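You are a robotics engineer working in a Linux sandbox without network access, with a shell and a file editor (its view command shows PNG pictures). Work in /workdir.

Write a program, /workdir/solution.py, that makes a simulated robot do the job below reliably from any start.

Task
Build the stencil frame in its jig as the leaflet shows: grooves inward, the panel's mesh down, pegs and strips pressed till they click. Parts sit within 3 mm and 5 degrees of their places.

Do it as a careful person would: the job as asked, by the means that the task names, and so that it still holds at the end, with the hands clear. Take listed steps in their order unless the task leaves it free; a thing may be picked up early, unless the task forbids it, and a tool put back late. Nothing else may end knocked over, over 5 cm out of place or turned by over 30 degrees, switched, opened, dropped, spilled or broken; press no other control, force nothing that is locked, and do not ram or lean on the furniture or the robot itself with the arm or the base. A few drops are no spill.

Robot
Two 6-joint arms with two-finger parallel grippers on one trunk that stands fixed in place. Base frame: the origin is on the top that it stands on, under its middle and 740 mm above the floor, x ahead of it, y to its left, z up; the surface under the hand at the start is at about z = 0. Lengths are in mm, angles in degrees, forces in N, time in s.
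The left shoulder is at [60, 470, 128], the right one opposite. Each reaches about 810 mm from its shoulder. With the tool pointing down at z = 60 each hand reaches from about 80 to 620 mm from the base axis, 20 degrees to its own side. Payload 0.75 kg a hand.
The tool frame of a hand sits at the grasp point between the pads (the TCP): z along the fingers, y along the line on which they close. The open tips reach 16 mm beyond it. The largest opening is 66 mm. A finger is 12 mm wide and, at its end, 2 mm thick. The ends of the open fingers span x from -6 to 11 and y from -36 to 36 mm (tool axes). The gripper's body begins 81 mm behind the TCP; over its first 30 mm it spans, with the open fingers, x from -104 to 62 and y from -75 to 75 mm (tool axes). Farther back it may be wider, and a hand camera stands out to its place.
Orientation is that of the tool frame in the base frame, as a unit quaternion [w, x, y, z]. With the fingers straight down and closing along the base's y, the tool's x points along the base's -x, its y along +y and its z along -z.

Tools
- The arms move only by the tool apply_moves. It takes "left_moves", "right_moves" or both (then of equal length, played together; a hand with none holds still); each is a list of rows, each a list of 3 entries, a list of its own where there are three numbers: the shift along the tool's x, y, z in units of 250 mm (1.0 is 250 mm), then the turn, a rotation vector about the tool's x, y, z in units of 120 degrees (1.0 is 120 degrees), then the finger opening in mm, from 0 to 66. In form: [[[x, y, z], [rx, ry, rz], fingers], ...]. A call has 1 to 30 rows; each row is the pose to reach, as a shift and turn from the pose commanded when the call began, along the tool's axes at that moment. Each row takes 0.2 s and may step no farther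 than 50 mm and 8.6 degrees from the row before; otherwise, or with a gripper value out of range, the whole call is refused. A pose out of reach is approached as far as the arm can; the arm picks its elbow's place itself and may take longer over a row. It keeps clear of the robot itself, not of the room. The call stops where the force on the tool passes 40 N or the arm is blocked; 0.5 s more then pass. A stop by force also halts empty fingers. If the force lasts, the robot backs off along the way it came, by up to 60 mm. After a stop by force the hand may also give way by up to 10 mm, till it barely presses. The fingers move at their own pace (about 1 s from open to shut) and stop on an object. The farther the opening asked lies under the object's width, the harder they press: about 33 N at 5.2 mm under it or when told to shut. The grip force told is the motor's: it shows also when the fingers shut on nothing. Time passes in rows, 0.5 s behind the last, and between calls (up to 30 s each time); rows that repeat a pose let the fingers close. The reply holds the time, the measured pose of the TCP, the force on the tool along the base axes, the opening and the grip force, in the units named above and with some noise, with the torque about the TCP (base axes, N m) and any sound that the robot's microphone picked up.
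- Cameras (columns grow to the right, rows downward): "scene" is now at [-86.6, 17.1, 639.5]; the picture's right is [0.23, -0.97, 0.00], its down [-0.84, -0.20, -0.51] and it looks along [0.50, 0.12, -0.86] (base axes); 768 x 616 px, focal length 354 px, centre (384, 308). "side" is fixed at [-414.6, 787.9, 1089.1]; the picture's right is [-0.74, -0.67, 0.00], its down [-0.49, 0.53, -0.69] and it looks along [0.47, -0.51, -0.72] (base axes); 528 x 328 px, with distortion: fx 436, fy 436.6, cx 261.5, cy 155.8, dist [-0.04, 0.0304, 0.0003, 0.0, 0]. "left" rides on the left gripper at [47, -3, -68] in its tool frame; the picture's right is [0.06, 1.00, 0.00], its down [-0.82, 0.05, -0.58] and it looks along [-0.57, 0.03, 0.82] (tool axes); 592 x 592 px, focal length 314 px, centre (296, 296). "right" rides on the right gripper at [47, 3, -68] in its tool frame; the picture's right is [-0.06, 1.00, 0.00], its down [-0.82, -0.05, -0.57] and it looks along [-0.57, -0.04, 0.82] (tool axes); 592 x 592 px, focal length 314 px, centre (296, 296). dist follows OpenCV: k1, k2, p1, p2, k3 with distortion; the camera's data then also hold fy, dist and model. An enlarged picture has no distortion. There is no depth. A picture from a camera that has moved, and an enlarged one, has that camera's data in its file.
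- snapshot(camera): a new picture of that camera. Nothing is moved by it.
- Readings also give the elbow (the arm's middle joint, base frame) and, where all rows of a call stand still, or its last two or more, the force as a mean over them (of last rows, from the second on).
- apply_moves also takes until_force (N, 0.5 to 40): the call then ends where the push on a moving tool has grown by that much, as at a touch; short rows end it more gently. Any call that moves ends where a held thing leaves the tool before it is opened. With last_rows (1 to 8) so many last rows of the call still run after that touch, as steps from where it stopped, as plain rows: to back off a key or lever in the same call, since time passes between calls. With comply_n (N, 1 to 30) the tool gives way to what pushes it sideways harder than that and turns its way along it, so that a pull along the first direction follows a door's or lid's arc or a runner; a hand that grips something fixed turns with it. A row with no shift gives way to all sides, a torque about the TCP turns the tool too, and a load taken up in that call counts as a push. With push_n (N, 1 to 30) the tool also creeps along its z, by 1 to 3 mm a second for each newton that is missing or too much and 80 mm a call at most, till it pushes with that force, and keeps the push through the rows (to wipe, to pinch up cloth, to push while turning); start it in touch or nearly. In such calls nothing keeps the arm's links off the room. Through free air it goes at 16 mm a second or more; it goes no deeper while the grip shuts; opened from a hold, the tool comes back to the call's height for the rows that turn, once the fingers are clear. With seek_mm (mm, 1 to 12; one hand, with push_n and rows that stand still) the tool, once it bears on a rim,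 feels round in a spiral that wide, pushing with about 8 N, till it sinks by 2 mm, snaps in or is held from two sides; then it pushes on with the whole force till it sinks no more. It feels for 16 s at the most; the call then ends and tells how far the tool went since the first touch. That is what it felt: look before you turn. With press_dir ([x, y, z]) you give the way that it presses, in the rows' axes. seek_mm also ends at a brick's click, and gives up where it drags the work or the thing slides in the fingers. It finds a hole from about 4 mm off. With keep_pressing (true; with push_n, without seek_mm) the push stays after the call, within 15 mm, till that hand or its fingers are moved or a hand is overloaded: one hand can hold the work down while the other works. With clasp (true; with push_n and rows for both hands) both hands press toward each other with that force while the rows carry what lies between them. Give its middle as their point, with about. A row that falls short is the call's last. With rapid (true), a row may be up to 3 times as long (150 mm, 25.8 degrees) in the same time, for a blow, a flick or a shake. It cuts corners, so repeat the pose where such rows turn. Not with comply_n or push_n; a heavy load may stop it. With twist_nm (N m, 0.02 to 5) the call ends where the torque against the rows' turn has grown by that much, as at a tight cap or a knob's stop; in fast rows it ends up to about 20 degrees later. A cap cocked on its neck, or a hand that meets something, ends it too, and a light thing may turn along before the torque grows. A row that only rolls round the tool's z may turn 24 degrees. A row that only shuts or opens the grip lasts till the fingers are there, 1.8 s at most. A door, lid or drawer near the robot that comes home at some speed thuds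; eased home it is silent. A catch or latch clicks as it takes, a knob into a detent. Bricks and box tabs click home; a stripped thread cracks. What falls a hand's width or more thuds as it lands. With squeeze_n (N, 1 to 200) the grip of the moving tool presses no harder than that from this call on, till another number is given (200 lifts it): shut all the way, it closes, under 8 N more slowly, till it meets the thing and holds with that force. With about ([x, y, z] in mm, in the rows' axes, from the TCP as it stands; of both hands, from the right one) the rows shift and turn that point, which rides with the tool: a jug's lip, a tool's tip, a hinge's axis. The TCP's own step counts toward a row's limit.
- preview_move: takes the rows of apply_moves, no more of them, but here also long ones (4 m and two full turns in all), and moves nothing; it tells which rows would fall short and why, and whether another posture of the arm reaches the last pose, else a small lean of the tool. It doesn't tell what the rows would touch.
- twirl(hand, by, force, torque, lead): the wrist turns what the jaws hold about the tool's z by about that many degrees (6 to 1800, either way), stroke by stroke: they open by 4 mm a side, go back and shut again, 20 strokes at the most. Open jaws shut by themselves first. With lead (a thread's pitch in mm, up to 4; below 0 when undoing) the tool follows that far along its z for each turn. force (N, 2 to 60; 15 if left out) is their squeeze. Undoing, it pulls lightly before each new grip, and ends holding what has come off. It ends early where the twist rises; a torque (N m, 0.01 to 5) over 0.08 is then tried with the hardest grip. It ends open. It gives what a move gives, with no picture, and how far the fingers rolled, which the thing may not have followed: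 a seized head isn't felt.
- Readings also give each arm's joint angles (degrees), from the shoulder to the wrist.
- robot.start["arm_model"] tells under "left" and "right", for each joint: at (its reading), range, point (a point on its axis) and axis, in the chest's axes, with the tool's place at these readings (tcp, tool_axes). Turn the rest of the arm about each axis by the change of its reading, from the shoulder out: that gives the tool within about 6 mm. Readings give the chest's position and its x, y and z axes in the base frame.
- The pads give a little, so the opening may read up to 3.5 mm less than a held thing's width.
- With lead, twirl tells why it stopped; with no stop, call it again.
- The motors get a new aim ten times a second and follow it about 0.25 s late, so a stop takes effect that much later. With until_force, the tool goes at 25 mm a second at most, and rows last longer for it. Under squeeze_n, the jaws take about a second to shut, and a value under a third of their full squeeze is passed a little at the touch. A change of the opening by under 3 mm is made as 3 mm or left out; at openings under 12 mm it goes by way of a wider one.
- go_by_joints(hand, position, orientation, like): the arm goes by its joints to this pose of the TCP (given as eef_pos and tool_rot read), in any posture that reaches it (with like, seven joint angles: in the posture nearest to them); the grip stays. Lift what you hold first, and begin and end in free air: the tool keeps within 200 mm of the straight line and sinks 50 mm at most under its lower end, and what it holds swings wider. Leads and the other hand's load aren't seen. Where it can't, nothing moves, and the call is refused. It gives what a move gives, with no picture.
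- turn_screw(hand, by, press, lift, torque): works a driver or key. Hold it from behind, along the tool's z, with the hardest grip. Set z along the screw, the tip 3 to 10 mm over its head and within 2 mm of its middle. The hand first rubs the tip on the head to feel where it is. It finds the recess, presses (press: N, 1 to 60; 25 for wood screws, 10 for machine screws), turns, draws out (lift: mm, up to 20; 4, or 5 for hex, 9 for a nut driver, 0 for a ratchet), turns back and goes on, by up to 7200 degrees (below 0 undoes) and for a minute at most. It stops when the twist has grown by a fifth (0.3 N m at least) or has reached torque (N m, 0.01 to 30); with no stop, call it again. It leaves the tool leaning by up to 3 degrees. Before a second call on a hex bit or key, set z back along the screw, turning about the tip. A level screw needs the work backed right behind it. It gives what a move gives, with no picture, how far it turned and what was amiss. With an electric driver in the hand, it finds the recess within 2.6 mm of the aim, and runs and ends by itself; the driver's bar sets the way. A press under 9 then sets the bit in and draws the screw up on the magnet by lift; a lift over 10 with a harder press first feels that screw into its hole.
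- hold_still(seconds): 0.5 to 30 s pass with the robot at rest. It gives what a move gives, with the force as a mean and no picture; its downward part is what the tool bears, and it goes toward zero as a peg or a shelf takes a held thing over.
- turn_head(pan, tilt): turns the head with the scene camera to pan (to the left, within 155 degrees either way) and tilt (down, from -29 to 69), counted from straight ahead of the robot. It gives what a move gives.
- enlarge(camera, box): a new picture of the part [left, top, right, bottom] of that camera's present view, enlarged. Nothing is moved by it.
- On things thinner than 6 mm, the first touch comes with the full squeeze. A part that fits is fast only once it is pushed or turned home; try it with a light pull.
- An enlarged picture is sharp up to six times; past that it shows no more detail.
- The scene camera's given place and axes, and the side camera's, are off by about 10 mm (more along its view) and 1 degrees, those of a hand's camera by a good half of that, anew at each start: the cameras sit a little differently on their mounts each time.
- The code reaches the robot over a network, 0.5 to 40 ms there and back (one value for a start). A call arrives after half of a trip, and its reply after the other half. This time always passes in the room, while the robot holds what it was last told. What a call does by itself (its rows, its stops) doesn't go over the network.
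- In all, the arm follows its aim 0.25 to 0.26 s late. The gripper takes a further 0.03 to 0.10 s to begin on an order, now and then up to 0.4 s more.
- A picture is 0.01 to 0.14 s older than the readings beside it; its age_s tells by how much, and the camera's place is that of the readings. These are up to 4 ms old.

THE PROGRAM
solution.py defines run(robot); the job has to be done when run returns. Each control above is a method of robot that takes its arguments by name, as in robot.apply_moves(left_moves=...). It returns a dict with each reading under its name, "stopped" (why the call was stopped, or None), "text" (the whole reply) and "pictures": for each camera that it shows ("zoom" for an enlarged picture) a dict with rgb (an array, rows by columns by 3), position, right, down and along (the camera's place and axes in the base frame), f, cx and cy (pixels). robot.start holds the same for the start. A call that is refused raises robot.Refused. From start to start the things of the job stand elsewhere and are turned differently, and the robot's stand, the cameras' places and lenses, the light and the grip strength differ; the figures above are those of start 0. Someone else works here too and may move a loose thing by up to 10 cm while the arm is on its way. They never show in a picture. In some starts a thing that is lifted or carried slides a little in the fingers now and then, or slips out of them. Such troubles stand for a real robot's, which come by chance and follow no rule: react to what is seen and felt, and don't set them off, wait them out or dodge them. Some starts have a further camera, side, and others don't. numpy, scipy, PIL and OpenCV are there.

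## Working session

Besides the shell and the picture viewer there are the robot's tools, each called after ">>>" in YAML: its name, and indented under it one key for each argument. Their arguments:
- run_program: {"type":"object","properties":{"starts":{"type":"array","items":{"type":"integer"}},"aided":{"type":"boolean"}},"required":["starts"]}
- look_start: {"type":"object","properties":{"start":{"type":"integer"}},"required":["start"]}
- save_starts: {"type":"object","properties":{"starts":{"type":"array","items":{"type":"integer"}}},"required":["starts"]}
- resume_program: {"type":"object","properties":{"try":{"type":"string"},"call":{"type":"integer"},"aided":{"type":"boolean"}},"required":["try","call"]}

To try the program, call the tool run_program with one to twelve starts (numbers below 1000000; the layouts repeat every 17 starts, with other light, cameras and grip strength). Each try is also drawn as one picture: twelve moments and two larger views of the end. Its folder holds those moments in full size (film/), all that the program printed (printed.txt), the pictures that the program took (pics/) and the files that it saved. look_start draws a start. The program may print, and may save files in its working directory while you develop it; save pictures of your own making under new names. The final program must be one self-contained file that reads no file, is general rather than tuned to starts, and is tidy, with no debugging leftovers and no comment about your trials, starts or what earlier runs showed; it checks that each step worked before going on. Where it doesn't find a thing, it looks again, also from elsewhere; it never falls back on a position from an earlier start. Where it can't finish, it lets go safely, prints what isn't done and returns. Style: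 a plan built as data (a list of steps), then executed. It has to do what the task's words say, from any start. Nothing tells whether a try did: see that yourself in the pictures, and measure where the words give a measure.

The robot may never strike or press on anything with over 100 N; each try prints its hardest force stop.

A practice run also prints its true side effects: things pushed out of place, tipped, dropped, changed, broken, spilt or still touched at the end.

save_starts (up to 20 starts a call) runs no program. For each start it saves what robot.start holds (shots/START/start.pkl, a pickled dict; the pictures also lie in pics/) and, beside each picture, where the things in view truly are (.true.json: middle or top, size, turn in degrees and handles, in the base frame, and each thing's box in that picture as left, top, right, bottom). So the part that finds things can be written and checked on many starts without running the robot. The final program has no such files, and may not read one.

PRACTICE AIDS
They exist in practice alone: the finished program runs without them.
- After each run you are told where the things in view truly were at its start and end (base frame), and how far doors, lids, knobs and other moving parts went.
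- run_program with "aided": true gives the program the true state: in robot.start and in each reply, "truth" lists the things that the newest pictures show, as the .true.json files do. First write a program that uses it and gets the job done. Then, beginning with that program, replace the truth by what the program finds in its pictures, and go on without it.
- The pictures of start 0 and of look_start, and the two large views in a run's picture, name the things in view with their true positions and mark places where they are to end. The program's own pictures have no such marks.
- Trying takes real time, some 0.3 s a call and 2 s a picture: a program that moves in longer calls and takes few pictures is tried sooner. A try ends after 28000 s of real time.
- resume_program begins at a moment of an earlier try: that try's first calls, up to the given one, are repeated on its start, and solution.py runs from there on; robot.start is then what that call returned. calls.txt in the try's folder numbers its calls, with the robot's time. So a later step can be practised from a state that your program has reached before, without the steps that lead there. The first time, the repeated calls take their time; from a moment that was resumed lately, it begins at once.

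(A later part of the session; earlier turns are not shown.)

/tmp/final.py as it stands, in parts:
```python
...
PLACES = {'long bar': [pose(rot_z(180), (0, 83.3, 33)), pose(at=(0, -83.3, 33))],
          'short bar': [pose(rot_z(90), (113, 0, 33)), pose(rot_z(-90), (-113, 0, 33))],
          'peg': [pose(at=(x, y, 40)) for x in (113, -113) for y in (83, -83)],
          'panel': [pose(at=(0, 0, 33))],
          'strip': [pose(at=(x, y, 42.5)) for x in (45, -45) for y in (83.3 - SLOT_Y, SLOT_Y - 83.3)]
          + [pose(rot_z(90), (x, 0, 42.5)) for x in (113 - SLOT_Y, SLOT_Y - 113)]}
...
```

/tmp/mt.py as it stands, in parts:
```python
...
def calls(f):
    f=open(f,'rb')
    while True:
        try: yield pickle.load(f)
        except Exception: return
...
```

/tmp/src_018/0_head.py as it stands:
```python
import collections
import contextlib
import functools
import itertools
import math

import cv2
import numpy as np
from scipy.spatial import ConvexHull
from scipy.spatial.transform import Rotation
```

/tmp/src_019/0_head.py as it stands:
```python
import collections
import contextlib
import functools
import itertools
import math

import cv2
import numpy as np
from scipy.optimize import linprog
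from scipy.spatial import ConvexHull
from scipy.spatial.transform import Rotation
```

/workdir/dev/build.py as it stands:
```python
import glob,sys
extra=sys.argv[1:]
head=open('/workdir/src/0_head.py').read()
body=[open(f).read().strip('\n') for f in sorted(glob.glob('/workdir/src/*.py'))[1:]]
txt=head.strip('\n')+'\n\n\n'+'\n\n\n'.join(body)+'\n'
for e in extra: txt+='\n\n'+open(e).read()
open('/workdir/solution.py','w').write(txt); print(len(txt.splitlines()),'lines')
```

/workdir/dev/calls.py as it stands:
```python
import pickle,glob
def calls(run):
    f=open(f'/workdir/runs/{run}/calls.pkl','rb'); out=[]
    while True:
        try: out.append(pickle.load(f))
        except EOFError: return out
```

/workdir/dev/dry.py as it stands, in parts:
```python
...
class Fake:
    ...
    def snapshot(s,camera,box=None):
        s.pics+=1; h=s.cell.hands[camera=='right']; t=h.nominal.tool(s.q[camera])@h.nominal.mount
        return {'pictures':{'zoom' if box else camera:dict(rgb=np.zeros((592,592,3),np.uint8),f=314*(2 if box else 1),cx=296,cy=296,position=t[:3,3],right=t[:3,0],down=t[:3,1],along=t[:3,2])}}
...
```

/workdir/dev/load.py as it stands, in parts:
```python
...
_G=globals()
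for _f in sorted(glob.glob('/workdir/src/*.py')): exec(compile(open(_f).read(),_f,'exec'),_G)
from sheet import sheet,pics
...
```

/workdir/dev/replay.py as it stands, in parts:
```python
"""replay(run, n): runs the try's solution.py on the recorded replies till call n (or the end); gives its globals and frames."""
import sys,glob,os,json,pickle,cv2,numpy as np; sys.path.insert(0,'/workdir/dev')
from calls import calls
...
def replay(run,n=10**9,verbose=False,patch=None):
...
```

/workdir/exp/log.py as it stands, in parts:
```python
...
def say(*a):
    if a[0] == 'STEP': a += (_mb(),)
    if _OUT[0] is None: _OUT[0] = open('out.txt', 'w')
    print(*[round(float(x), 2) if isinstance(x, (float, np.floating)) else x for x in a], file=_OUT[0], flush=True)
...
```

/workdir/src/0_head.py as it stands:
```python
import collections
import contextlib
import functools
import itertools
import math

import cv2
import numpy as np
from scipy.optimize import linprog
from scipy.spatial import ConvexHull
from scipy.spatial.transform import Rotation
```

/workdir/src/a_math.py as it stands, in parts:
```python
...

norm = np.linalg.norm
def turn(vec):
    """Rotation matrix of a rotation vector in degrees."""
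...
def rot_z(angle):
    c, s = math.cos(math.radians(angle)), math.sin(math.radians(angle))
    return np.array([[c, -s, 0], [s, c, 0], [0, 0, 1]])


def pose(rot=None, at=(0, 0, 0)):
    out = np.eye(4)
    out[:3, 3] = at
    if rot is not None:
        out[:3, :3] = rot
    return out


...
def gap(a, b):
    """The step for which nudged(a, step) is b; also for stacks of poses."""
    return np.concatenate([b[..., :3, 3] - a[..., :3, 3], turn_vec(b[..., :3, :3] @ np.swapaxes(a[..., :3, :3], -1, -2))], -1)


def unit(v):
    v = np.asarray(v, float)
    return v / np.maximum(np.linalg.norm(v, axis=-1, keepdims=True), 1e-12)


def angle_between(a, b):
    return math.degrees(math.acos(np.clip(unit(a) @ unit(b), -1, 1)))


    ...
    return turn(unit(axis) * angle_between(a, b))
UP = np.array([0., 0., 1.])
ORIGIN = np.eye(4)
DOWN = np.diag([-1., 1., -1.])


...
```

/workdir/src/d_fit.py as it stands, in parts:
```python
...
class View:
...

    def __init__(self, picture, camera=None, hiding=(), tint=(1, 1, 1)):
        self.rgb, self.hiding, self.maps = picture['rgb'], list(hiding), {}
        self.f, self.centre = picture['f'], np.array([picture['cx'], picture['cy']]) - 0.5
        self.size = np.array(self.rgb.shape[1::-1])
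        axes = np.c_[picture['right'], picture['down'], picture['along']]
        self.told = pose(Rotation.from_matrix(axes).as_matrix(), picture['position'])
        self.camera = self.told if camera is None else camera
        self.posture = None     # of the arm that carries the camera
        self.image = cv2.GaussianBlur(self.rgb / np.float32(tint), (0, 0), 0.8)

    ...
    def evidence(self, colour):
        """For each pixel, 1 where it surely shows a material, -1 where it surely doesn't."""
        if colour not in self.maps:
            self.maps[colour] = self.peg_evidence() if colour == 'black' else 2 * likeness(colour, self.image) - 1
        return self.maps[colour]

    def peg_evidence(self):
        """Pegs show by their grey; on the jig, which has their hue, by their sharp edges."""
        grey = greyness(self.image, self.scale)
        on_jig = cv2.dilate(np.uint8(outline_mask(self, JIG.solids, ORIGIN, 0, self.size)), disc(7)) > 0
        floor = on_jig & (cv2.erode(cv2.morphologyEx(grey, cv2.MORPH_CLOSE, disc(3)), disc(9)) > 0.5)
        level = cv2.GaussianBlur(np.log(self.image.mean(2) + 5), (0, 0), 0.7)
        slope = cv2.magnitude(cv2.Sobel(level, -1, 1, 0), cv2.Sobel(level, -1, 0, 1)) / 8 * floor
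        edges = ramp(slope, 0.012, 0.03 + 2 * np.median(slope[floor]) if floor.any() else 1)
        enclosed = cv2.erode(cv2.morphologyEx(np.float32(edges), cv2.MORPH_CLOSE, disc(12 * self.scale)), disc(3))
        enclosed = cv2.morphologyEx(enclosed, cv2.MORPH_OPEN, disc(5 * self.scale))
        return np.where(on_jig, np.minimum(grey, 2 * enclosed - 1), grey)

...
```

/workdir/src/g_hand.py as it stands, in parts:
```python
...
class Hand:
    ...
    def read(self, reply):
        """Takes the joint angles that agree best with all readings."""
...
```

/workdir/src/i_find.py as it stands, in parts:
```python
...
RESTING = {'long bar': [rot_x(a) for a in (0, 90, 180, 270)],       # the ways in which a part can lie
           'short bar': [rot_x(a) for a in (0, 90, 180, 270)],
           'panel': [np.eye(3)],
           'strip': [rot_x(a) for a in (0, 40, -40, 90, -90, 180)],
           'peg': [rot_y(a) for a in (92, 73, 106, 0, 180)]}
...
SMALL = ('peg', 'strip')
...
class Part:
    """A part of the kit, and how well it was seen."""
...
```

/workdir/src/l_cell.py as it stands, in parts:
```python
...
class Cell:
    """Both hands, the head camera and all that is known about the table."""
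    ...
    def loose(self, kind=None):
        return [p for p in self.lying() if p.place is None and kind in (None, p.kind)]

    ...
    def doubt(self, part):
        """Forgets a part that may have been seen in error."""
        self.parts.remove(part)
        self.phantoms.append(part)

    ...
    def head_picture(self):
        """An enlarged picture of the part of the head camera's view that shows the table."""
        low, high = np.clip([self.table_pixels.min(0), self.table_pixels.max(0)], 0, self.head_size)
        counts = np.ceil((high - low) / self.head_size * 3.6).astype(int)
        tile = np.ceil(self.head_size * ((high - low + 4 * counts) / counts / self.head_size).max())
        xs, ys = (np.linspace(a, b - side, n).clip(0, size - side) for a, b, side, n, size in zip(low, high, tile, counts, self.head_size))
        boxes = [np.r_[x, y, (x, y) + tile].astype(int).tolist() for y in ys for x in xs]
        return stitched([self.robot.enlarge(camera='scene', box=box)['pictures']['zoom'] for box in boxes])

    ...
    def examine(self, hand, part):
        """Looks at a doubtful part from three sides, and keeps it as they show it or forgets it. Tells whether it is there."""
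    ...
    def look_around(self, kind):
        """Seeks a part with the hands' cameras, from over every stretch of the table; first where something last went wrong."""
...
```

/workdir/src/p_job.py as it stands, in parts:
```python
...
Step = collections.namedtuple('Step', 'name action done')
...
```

```bash
cd /workdir && python3 - <<'E'
s=open('/workdir/src/a_math.py').read()
c='UP = np.array([0., 0., 1.])\nORIGIN = np.eye(4)\nDOWN = np.diag([-1., 1., -1.])\n'
s=s.replace(c,'').replace('norm = np.linalg.norm\n','norm = np.linalg.norm\n'+c+'\n\n')
s=s.replace('np.linalg.norm(','norm(')
open('/workdir/src/a_math.py','w').write(s)
E
head -3 runs/025_start134/out.txt | cut -c1-700; tail -1 runs/025_start134/out.txt; grep STEP runs/025_start134/out.txt | head -5; grep examine runs/025_start134/out.txt | cut -c1-200
cat > exp/resume.py <<'E'
_survey0 = Cell.survey
def _survey(cell, view):
    if not cell.parts:
        names = {'long frame bar': 'long bar', 'short frame bar': 'short bar', 'stencil panel': 'panel', 'corner peg': 'peg', 'locking strip': 'strip'}
        truth = cell.robot.snapshot(camera='scene')['truth']
        y0 = next(t['centre'][1] for t in truth if 'jig' in t['name'] or 'board' in t['name'])
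        for t in truth:
            kind = names.get(t['name'])
            for i, at in enumerate(PLACES.get(kind, ())):
                if norm(at[:3, 3] - (y0 - t['centre'][1], t['centre'][0] - 370, t['centre'][2])) < 4:
                    p = Part(kind, at); p.place, p.home = i, kind in SMALL; cell.parts.append(p)
    _survey0(cell, view)
Cell.survey = _survey
_plan0 = build_plan
def build_plan(cell):
    plan = _plan0(cell)
    return plan[:[s.name for s in plan].index(UNTIL) + 1]
UNTIL = 'press peg 4 till it clicks'
E
python3 dev/build.py exp/log.py exp/resume.py
```

```text
STEP find the jig and the parts 0 913.6 103
    bars []
  survey 0 [('long bar', [-1, -83, 32], 0.66), ('long bar', [0, 86, 31], 0.64), ('short bar', [112, 1, 33], 0.81), ('short bar', [-113, -4, 35], 0.74), ('panel', [-349, 117, 19], 0.78), ('strip', [235, -75, 20], 0.93), ('strip', [200, 5, 19], 0.87), ('strip', [438, 3, 17], 0.81), ('strip', [475, -121, 8], 0.74), ('strip', [339, 206, 8], 0.73), ('strip', [355, -1, 17], 0.49), ('peg', [156, 113, 24], 0.66)]
END calls 873 clock 2754.2 wall 2129.07 cpu 490.1 MB 547
STEP find the jig and the parts 0 913.6 103
STEP calibrate the left arm 20 917.7 464
STEP calibrate the right arm 51 975.5 464
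STEP seat long bar 1 84 1034.9 464
STEP seat long bar 1 100 1064.3 464
  examine short bar [-113.12   -4.38   34.7 ] [ -21.96    1.59   19.4  -130.96   -3.55  122.3 ] [0.0, 0.07, 0.08, 0.1] #4@114
  examine long bar [-251.51  -17.72   19.06] [ 0.02  0.02  0.09 -1.56 -1.89  0.05] [0.0, 0.33, 0.54, 0.33] #54@308
  examine long bar [-321.55   -3.46   41.97] [  -8.54   24.72   22.98   76.29 -157.11  -20.13] [0.0, 0.2, 0.19, 0.28] #57@339
  examine long bar [-164.46  170.75   36.46] [  17.17  -15.55   20.37   23.08  -59.74 -148.96] [0.0, 0.17, 0.33, 0.08] #58@369
  examine long bar [-27.11 -80.46  48.26] [ -0.3    3.02   2.78 -10.19  -3.48  -3.19] [0.0, 0.04, 0.05, 0.05] #59@381
  examine long bar [-363.11 -185.01    2.53] [-19.35  12.54  17.25 -95.84   1.49  -4.07] [0.0, 0.17, 0.14, 0.2] #60@395
  examine long bar [-388.84   77.25   41.23] [ -12.08   14.7    14.81 -145.95  103.18   13.91] [0.0, 0.29, 0.23, 0.24] #61@404
  examine long bar [-152.53  181.7    12.86] [   3.43    0.79    4.   -148.99   -0.47   -0.3 ] [0.0, 0.28, 0.36, 0.28] #62@412
  examine long bar [-121.81  181.76   17.3 ] [   3.33    3.76   -5.91   -9.73   14.98 -178.6 ] [0.0, 0.22, 0.26, 0.34] #63@429
  examine long bar [-380.43   89.31   42.84] [   1.06  -12.59    9.31 -141.45  105.99   -1.22] [0.0, 0.25, 0.27, 0.29] #64@445
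  examine long bar [207.25 180.74   4.63] [   2.79    0.44    1.4     1.41 -171.98    4.6 ] [0.0, 0.31, 0.31, 0.31] #65@480
  examine long bar [ 77.88 169.75  15.73] [  3.51  -1.23  40.37 -55.8   64.6  -28.98] [0.0, 0.11, 0.07, 0.08] #66@490
  examine long bar [-371.85   98.45   35.34] [   4.05    8.08   10.35 -145.85  105.29    0.32] [0.0, 0.2, 0.24, 0.41] #67@520
  examine long bar [ 11.95 164.03  31.02] [ -2.93  12.02 -11.83  15.7   -6.33  -4.99] [0.0, 0.27, 0.2, 0.34] #68@531
  examine long bar [ -31.1  -107.99   53.9 ] [ 4.45 -6.98 10.66 86.39 -6.05 11.79] [0.0, 0.05, 0.07, 0.05] #69@551
  examine long bar [-418.66   94.1    17.74] [  1.23   0.37   0.98   1.11  14.03 178.59] [0.0, 0.12, 0.12, 0.1] #70@562
  examine long bar [-224.05 -288.64   29.67] [-13.59 -13.12 -10.11   5.81 -83.57  -1.82] [0.0, 0.14, 0.14, 0.13] #71@589
  examine long bar [-381.94  121.55   46.4 ] [  3.49  -1.13  -1.59 -15.48   7.88 178.99] [0.0, 0.1, 0.12, 0.11] #72@632
  examine long bar [-328.9   -35.13   16.81] [   0.26   -2.56  -10.26 -153.88  -89.84    8.08] [0.0, 0.2, 0.19, 0.26] #73@648
  examine long bar [-166.86  152.77   27.47] [ -9.23   2.    17.26 178.51  -1.53   4.03] [0.0, 0.14, 0.25, 0.16] #74@656
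  examine long bar [-364.16   96.81   29.09] [ -11.88   10.11   21.46 -141.89  109.89    6.44] [0.0, 0.15, 0.2, 0.14] #75@674
  examine long bar [-330.74  -37.84   16.24] [   0.39  -20.28   20.59 -144.47 -103.51   15.4 ] [0.0, 0.11, 0.11, 0.14] #76@684
  examine long bar [-106.09  186.98    9.89] [0. 0. 0. 0. 0. 0.] [0.0] []
  examine long bar [133.41 191.98  11.68] [ -3.11   5.23   5.63  11.79  86.47 -17.38] [0.0, 0.09, 0.1, 0.09] #77@716
  examine long bar [195.86 179.7   17.83] [ -3.33   0.86   0.62   0.06  -6.56 179.87] [0.0, 0.38, 0.37, 0.37] #78@732
  examine long bar [-24.14  95.27  48.78] [ 6.47  7.11 -9.79  6.63  7.58 -2.14] [0.0, 0.14, 0.09, 0.06] #79@771
  examine long bar [-55.14 157.99  16.74] [  -2.42  -13.67   30.79 -177.06   -6.51   12.04] [0.0, 0.32, 0.22, 0.22] #80@785
  examine long bar [-345.67   65.03   41.05] [-0.29 -2.7   0.73 -0.07  0.74  0.66] [0.0, 0.21, 0.2, 0.19] #81@806
  examine long bar [-108.18  195.86   16.74] [-11.04   7.58  25.46  -1.97 -86.33  18.56] [0.0, 0.07, 0.13] #82@813
  examine long bar [236.82 -99.43  40.24] [0. 0. 0. 0. 0. 0.] [0.0] []
  examine long bar [-370.65   84.73   25.97] [-19.12  -7.96  15.41  -3.47  -1.92  -0.  ] [0.0, 0.29, 0.28, 0.32] #83@822
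  examine long bar [ 82.41 181.86  13.95] [  -2.46    0.53    1.72   -2.64   46.48 -173.55] [0.0, 0.46, 0.35, 0.45] #84@853
  examine long bar [-331.04  209.99   15.07] [0. 0. 0. 0. 0. 0.] [0.0] []
  examine long bar [222.07 -23.05  38.22] [   7.53    0.36    3.44    5.18 -126.81 -122.98] [0.0, 0.14, 0.13, 0.09] #85@867
2812 lines
```

>>> resume_program:
  try: "024_start134"
  call: 363
  aided: true

```text
start 134: the program ran to its end; ended at 928 s after 147 calls; force stops 0; side effects: none; picture: runs/026_start134/film.png
truly, at the start (base frame, mm): long frame bar middle [174.0, 241.0, 16.0], turned -71.0 degrees; short frame bar middle [448.0, -415.0, 19.0], turned -90.0 degrees; long frame bar middle [299.0, 180.0, 19.0], turned -90.0 degrees; short frame bar middle [510.0, -415.0, 19.0], turned -90.0 degrees; stencil panel middle [487.0, 229.0, 19.0], turned 47.0 degrees; corner peg middle [142.0, -291.0, 9.0], turned 134.0 degrees; corner peg middle [551.0, -399.0, 9.0], turned 4.0 degrees; corner peg middle [374.0, -415.0, 18.0], turned -86.0 degrees; corner peg middle [267.0, -523.0, 18.0], turned -178.0 degrees; locking strip middle [295.0, -355.0, 21.0], turned -90.0 degrees; locking strip middle [373.0, -558.0, 18.0], turned -155.0 degrees; locking strip middle [576.0, -459.0, 9.0], turned -2.0 degrees; locking strip middle [248.0, -595.0, 8.0], turned -78.0 degrees; locking strip middle [376.0, -320.0, 20.0], turned 62.0 degrees; locking strip middle [368.0, -476.0, 17.0], turned 87.0 degrees; frame parts board middle [370.0, -120.0, 12.0], turned -90.0 degrees
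truly, at the end (base frame, mm): long frame bar middle [454.0, -120.0, 33.0], turned 90.0 degrees; short frame bar middle [371.0, -7.0, 33.0], turned 180.0 degrees; long frame bar middle [287.0, -119.0, 33.0], turned -90.0 degrees; short frame bar middle [371.0, -233.0, 33.0], turned 0.0 degrees; stencil panel middle [487.0, 229.0, 19.0], turned 47.0 degrees; corner peg middle [454.0, -233.0, 40.0], turned -113.0 degrees; corner peg middle [483.0, -276.0, 24.0], turned 109.0 degrees; corner peg middle [287.0, -6.0, 41.0], turned 105.0 degrees; corner peg middle [454.0, -7.0, 41.0], turned -9.0 degrees; locking strip middle [295.0, -355.0, 21.0], turned -90.0 degrees; locking strip middle [373.0, -558.0, 18.0], turned -155.0 degrees; locking strip middle [576.0, -459.0, 9.0], turned -2.0 degrees; locking strip middle [248.0, -595.0, 8.0], turned -78.0 degrees; locking strip middle [375.0, -320.0, 20.0], turned 63.0 degrees; locking strip middle [368.0, -476.0, 17.0], turned 87.0 degrees
find the jig and the parts: 
calibrate the left arm: 
calibrate the left arm: 
calibrate the left arm: 
calibrate the left arm: 
calibrate the left arm: 
calibrate the left arm: 
calibrate the left arm: 
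calibrate the left arm: 
calibrate the left arm: 
calibrate the left arm: 
calibrate the left arm: 
calibrate the left arm: 
calibrate the left arm: 
calibrate the left arm: 
Not done: calibrate the left arm; calibrate the right arm; seat long bar 1; seat long bar 2; seat short bar 1; seat short bar 2; seat peg 1; press peg 1 till it clicks; seat peg 2; press peg 2 till it clicks; seat peg 3; press peg 3 till it clicks; seat peg 4; press peg 4 till it clicks
```

```bash
cd /workdir && sed -i "s/y0 = next(t.*/y0 = -120/" exp/resume.py && python3 dev/build.py exp/log.py exp/resume.py; python3 - <<'E'
import pickle
f=open('/workdir/runs/026_start134/calls.pkl','rb'); i=0
while True:
    try: n,k,r=pickle.load(f)
    except Exception: break
    if n=='snapshot': print([(t['name'],t['centre']) for t in r['truth'] if t['centre'][2]>22]); break
E
```

```text
2812 lines
[('long frame bar', [454.0, -120.0, 33.0]), ('short frame bar', [371.0, -7.0, 33.0]), ('long frame bar', [287.0, -119.0, 33.0]), ('short frame bar', [371.0, -233.0, 33.0]), ('corner peg', [454.0, -233.0, 40.0]), ('corner peg', [483.0, -276.0, 24.0]), ('corner peg', [287.0, -6.0, 41.0]), ('corner peg', [454.0, -7.0, 41.0])]
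```

>>> resume_program:
  try: "024_start134"
  call: 363
  aided: true

```text
start 134: the program ran to its end; ended at 1133 s after 138 calls; force stops 0; side effects: none; picture: runs/027_start134/film.png
truly, at the start (base frame, mm): long frame bar middle [174.0, 241.0, 16.0], turned -71.0 degrees; short frame bar middle [448.0, -415.0, 19.0], turned -90.0 degrees; long frame bar middle [299.0, 180.0, 19.0], turned -90.0 degrees; short frame bar middle [510.0, -415.0, 19.0], turned -90.0 degrees; stencil panel middle [487.0, 229.0, 19.0], turned 47.0 degrees; corner peg middle [142.0, -291.0, 9.0], turned 134.0 degrees; corner peg middle [551.0, -399.0, 9.0], turned 4.0 degrees; corner peg middle [374.0, -415.0, 18.0], turned -86.0 degrees; corner peg middle [267.0, -523.0, 18.0], turned -178.0 degrees; locking strip middle [295.0, -355.0, 21.0], turned -90.0 degrees; locking strip middle [373.0, -558.0, 18.0], turned -155.0 degrees; locking strip middle [576.0, -459.0, 9.0], turned -2.0 degrees; locking strip middle [248.0, -595.0, 8.0], turned -78.0 degrees; locking strip middle [376.0, -320.0, 20.0], turned 62.0 degrees; locking strip middle [368.0, -476.0, 17.0], turned 87.0 degrees; frame parts board middle [370.0, -120.0, 12.0], turned -90.0 degrees
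truly, at the end (base frame, mm): long frame bar middle [454.0, -120.0, 33.0], turned 90.0 degrees; short frame bar middle [371.0, -7.0, 33.0], turned -180.0 degrees; long frame bar middle [288.0, -120.0, 33.0], turned -90.0 degrees; short frame bar middle [371.0, -233.0, 33.0], turned 0.0 degrees; stencil panel middle [487.0, 229.0, 19.0], turned 47.0 degrees; corner peg middle [454.0, -233.0, 40.0], turned -113.0 degrees; corner peg middle [288.0, -233.0, 40.0], turned -169.0 degrees; corner peg middle [288.0, -7.0, 41.0], turned 106.0 degrees; corner peg middle [454.0, -7.0, 41.0], turned -9.0 degrees; locking strip middle [295.0, -355.0, 21.0], turned -90.0 degrees; locking strip middle [373.0, -558.0, 18.0], turned -155.0 degrees; locking strip middle [576.0, -459.0, 9.0], turned -2.0 degrees; locking strip middle [248.0, -595.0, 8.0], turned -78.0 degrees; locking strip middle [375.0, -320.0, 20.0], turned 63.0 degrees; locking strip middle [368.0, -476.0, 17.0], turned 87.0 degrees; frame parts board middle [370.0, -120.0, 12.0], turned -90.0 degrees
The frame is built.
```

```bash
cd /workdir && cat > /tmp/t_ex.py <<'E'
def _test(cell):
    for part in cell.loose('peg') * 3 + cell.loose('strip')[1:]:
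        true = part.pose
        part.pose = pose(rot_z(cell.rng.uniform(0, 360)) @ RESTING[part.kind][0], true[:3, 3] + (2, 4, -5))
        ok = cell.examine(cell.hands[1], part)
        say('RESULT', part.kind, ok, gap(true, part.pose)[:3], angle_between(true[:3, 2], part.pose[:3, 2]))
        part.pose = true
        if not ok: cell.parts.append(part)
    peg = cell.loose('peg')[0]; cell.doubt(peg); cell.phantoms.append(peg)
    cell.inspected = True
    cell.look_around('peg')
def build_plan(cell):
    return _plan0(cell)[:3] + [Step('test', functools.partial(_test, cell), lambda: cell.inspected)]
E
python3 dev/build.py exp/log.py exp/resume.py /tmp/t_ex.py
```

```text
2827 lines
```

>>> resume_program:
  try: "024_start134"
  call: 363
  aided: true

```text
start 134: the program ran to its end; ended at 1383 s after 237 calls; force stops 0; side effects: none; picture: runs/028_start134/film.png
truly, at the start (base frame, mm): long frame bar middle [174.0, 241.0, 16.0], turned -71.0 degrees; short frame bar middle [448.0, -415.0, 19.0], turned -90.0 degrees; long frame bar middle [299.0, 180.0, 19.0], turned -90.0 degrees; short frame bar middle [510.0, -415.0, 19.0], turned -90.0 degrees; stencil panel middle [487.0, 229.0, 19.0], turned 47.0 degrees; corner peg middle [142.0, -291.0, 9.0], turned 134.0 degrees; corner peg middle [551.0, -399.0, 9.0], turned 4.0 degrees; corner peg middle [374.0, -415.0, 18.0], turned -86.0 degrees; corner peg middle [267.0, -523.0, 18.0], turned -178.0 degrees; locking strip middle [295.0, -355.0, 21.0], turned -90.0 degrees; locking strip middle [373.0, -558.0, 18.0], turned -155.0 degrees; locking strip middle [576.0, -459.0, 9.0], turned -2.0 degrees; locking strip middle [248.0, -595.0, 8.0], turned -78.0 degrees; locking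 strip middle [376.0, -320.0, 20.0], turned 62.0 degrees; locking strip middle [368.0, -476.0, 17.0], turned 87.0 degrees; frame parts board middle [370.0, -120.0, 12.0], turned -90.0 degrees
truly, at the end (base frame, mm): long frame bar middle [454.0, -120.0, 33.0], turned 90.0 degrees; short frame bar middle [371.0, -7.0, 33.0], turned 180.0 degrees; long frame bar middle [287.0, -119.0, 33.0], turned -90.0 degrees; short frame bar middle [371.0, -233.0, 33.0], turned 0.0 degrees; stencil panel middle [487.0, 229.0, 19.0], turned 47.0 degrees; corner peg middle [454.0, -233.0, 40.0], turned -113.0 degrees; corner peg middle [483.0, -276.0, 24.0], turned 109.0 degrees; corner peg middle [287.0, -6.0, 41.0], turned 105.0 degrees; corner peg middle [454.0, -7.0, 41.0], turned -9.0 degrees; locking strip middle [295.0, -355.0, 21.0], turned -90.0 degrees; locking strip middle [373.0, -558.0, 18.0], turned -155.0 degrees; locking strip middle [576.0, -459.0, 9.0], turned -2.0 degrees; locking strip middle [248.0, -595.0, 8.0], turned -78.0 degrees; locking strip middle [375.0, -320.0, 20.0], turned 63.0 degrees; locking strip middle [368.0, -476.0, 17.0], turned 87.0 degrees
test: a peg is nowhere to be seen
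The frame is built.
```

```bash
cd /workdir && grep -E "examine|RESULT|TROUBLE|END" runs/028_start134/out.txt | sed 's/  */ /g' | cut -c1-170; grep -c around runs/028_start134/out.txt
```

```text
 examine peg [156.24 111.88 19.04] [-0.14 0.58 4.76 50.69 77.71 53.19] [0.0, 0.4, 0.4, 0.4] #1@91
RESULT peg True [ 1.86 4.58 -0.24] 1.43
 examine peg [156.24 111.88 19.04] [-0.01 0.65 4.94 -8.25 88.23 -7.77] [0.0, 0.43, 0.44, 0.07] #2@98
RESULT peg True [ 1.99 4.65 -0.06] 1.83
 examine peg [156.24 111.88 19.04] [ 0.18 0.85 4.35 17.27 87.56 20.56] [0.0, 0.07, 0.48, 0.48] #3@104
RESULT peg True [ 2.18 4.85 -0.65] 1.06
 examine strip [201.43 7.81 13.74] [ -1.65 -2.57 5.65 13.07 -0.68 -89.06] [0.0, 0.71, 0.71, 0.71] #4@112
RESULT strip True [0.35 1.43 0.65] 2.13
 examine strip [439.15 4.75 12.91] [ -1.13 -1.9 3.82 -1.4 0.08 -112.68] [0.0, 0.59, 0.6, 0.6] #5@122
RESULT strip True [ 0.87 2.1 -1.18] 3.01
 examine strip [ 479.79 -117.69 2.76] [ -4.45 -3.78 4.65 21.76 37.44 -90.55] [0.0, 0.63, 0.63, 0.63] #6@131
RESULT strip True [-2.45 0.22 -0.35] 1.33
 examine strip [336.05 201.31 4.2 ] [ 3.01 4.84 3.55 1.74 0.22 168.26] [0.0, 0.65, 0.65, 0.65] #7@139
RESULT strip True [ 5.01 8.84 -1.45] 2.25
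 examine strip [357.18 0.92 11.1 ] [ -1.39 -2.33 4.91 9.21 -49.12 147.05] [0.0, 0.56, 0.56, 0.56] #8@149
RESULT strip True [ 0.61 1.67 -0.09] 3.54
 examine peg [-252. 99.72 37.14] [-5.04 32.23 -9.46 -5.29 -0.12 87.85] [0.0, 0.04, 0.02, 0.1] #9@166
 examine peg [-146.47 16.45 29.54] [ 3.4 -34.87 3.01 0.37 -16.97 -166.13] [0.0, 0.07, 0.08, 0.09] #10@192
 examine peg [-432.97 171.93 9.56] [ 23.89 25.87 15.99 20.05 20.26 177.21] [0.0, 0.15, 0.12, 0.1] #11@223
TROUBLE test a peg is nowhere to be seen 237 [('_test', 2825), ('look_around', 1973)]
END calls 237 clock 1382.5 wall 371.74 cpu 49.35 MB 505
29
```

```bash
cd /workdir && export OMP_NUM_THREADS=1 && cat > /tmp/mem2.py <<'E'
import sys,time,glob; sys.path.insert(0,'/workdir/dev')
from replay import replay
import tracemalloc,resource
def patch(G):
    if '-n' in sys.argv:
        for f in sorted(glob.glob('/workdir/src/*.py')): exec(compile(open(f).read(),f,'exec'),G)
    def wrap(name,f):
        def g(*a,**k):
            tracemalloc.reset_peak(); b=tracemalloc.get_traced_memory()[0]; t=time.time()
            r=f(*a,**k); p=tracemalloc.get_traced_memory()[1]
            if p-b>40e6: print(name,b>>20,p>>20,round(time.time()-t,1),getattr(a[0],'size',''),resource.getrusage(0).ru_maxrss>>10)
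            return r
        return g
    for n in ('stitched','likeness','greyness','search'): G[n]=wrap(n,G[n])
    for n in ('__init__','peg_evidence'): setattr(G['View'],n,wrap(n,getattr(G['View'],n)))
    tracemalloc.start()
G,F=replay('028_start134',22,patch=patch)
print([(p.kind,p.pose[:3,3].round(1).tolist()) for p in F['run']['cell'].parts][-4:])
E
python3 /tmp/mem2.py -n
```

```text
__init__ 20 66 0.0 [2257  894] 177
likeness 43 97 0.0  206
__init__ 37 116 0.0 [2921 1188] 227
likeness 76 169 0.0  280
__init__ 37 116 0.0 [2921 1188] 280
__init__ 37 116 0.0 [2921 1188] 280
__init__ 43 123 0.0 [2921 1188] 280
likeness 113 206 0.0  318
likeness 123 216 0.0  333
search 90 157 6.2 [2921 1188] 333
likeness 153 245 0.0  367
search 116 183 2.0 [2921 1188] 367
greyness 186 358 0.1 10410444 485
peg_evidence 186 358 0.3 [2921 1188] 485
search 130 223 3.4 [2921 1188] 485
DIVERGED at 21 snapshot hold_still
[('strip', [334.1, 197.3, 9.2]), ('strip', [355.2, -3.1, 16.1]), ('peg', [154.2, 107.9, 24.0]), ('peg', [-137.1, -27.8, 32.8])]
```

```bash
cd /workdir && wc -l src/*.py && python3 dev/final.py /tmp/final_check.py && wc /tmp/final_check.py && python3 dev/build.py exp/log.py && wc solution.py && df -h /workdir | tail -1 && free -m
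```

```text
    11 src/0_head.py
    92 src/a_math.py
   117 src/b_shape.py
   100 src/c_parts.py
   235 src/d_fit.py
   101 src/e_arm.py
    68 src/f_terrain.py
   206 src/g_hand.py
   106 src/h_survey.py
   251 src/i_find.py
   162 src/j_room.py
   198 src/k_grasp.py
   350 src/l_cell.py
   111 src/m_plan.py
   163 src/n_watch.py
   359 src/o_skill.py
    81 src/p_job.py
  2711 total
2710 lines; longest 148
unused local panel_guesses {'bodies'}
unused local slot_guesses {'bodies'}
unused local stick_guesses {'bodies'}
undefined set()
  2710  18007 140603 /tmp/final_check.py
2792 lines
  2792  18611 146303 solution.py
/dev/vda        252G  3.8G   78G   5% /
               total        used        free      shared  buff/cache   available
Mem:            3984         364        3397          13         453        3620
Swap:              0           0           0
```

```bash
cd /workdir && cat src/p_job.py
```

```text
# ---------------------------------------------------------------- the job

Step = collections.namedtuple('Step', 'name action done')
PATIENCE = 14       # how often a step is begun before the job is given up


def free_hands(cell):
    """After a trouble: empties both hands and takes them out of the way."""
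    for hand in cell.hands:
        part, hand.held, hand.learnt = hand.held, None, np.zeros((2, 6))
        if part:
            hand.set_fingers(0, 4)
            if hand.opening > 2:
                hand.held, hand.width = part, hand.opening
            else:
                cell.parts.remove(part)
                cell.mishaps.append(hand.tool[:3, 3] * (1, 1, 0))
    for hand in sorted(cell.hands, key=lambda h: h.held is not None):
        if hand.held:
            with contextlib.suppress(Trouble):
                watch_held(cell, hand)
            set_down(cell, hand)
        elif cell.room().for_travel(hand, hand.q[None], cell.beside(hand)).min() < 15:
            cell.draw_back(hand)
        cell.park(hand)


def inspect(cell):
    """With both hands clear, looks whether everything is still in its place; the pegs hardly show from the head."""
    view = cell.head_view()
    for part in cell.parts:
        if part.kind != 'peg' and cell.seen_again(part, view) is None:
            print(f'A {part.kind} cannot be made out in its place.')
    cell.inspected = True


def build_plan(cell):
    """The steps in the leaflet's order, each with the test of whether it is done."""
    plan = [Step('find the jig and the parts', cell.find_jig, lambda: cell.base is not None)]
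    plan += [Step(f'calibrate the {hand.name} arm', functools.partial(cell.calibrate, hand), lambda h=hand: h in cell.calibrated)
             for hand in cell.hands]
    for kind, count in KIT.items():
        for number in range(1, count + 1):
            plan.append(Step(f'seat {kind} {number}', functools.partial(fit_part, cell, kind),
                             lambda k=kind, n=number: len(cell.seated(k)) >= n))
            if kind in SMALL:
                plan.append(Step(f'press {kind} {number} till it clicks', functools.partial(press_part, cell, kind),
                                 lambda k=kind, n=number: sum(p.home for p in cell.seated(k)) >= n))
    return plan + [Step('clear the hands and look the frame over', functools.partial(inspect, cell), lambda: cell.inspected)]


def execute(cell, plan):
    """Always does the first step that isn't done; after a trouble it first frees the hands and looks again."""
    begun, troubled = collections.Counter(), False
    while (step := next((s for s in plan if not s.done()), None)) and begun[step] < PATIENCE:
        try:
            if troubled:
                free_hands(cell)
                cell.survey(cell.head_view())
                troubled = False
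            else:
                say('STEP', step.name, cell.robot.n, cell.robot.clock)
                begun[step] += 1
                step.action()
        except Exception as trouble:
            print(f'{step.name}: {trouble}')
            say('TROUBLE', step.name, trouble, cell.robot.n, blame(trouble))
            begun[step] += troubled
            troubled = cell.base is not None


def run(robot):
    cell = Cell(robot)
    plan = build_plan(cell)
    execute(cell, plan)
    undone = [step.name for step in plan if not step.done()]
    for _ in range(3 if undone and cell.base is not None else 0):
        with contextlib.suppress(Trouble, robot.Refused):
            free_hands(cell)
            break
    print('Not done: ' + '; '.join(undone) if undone else 'The frame is built.')
```

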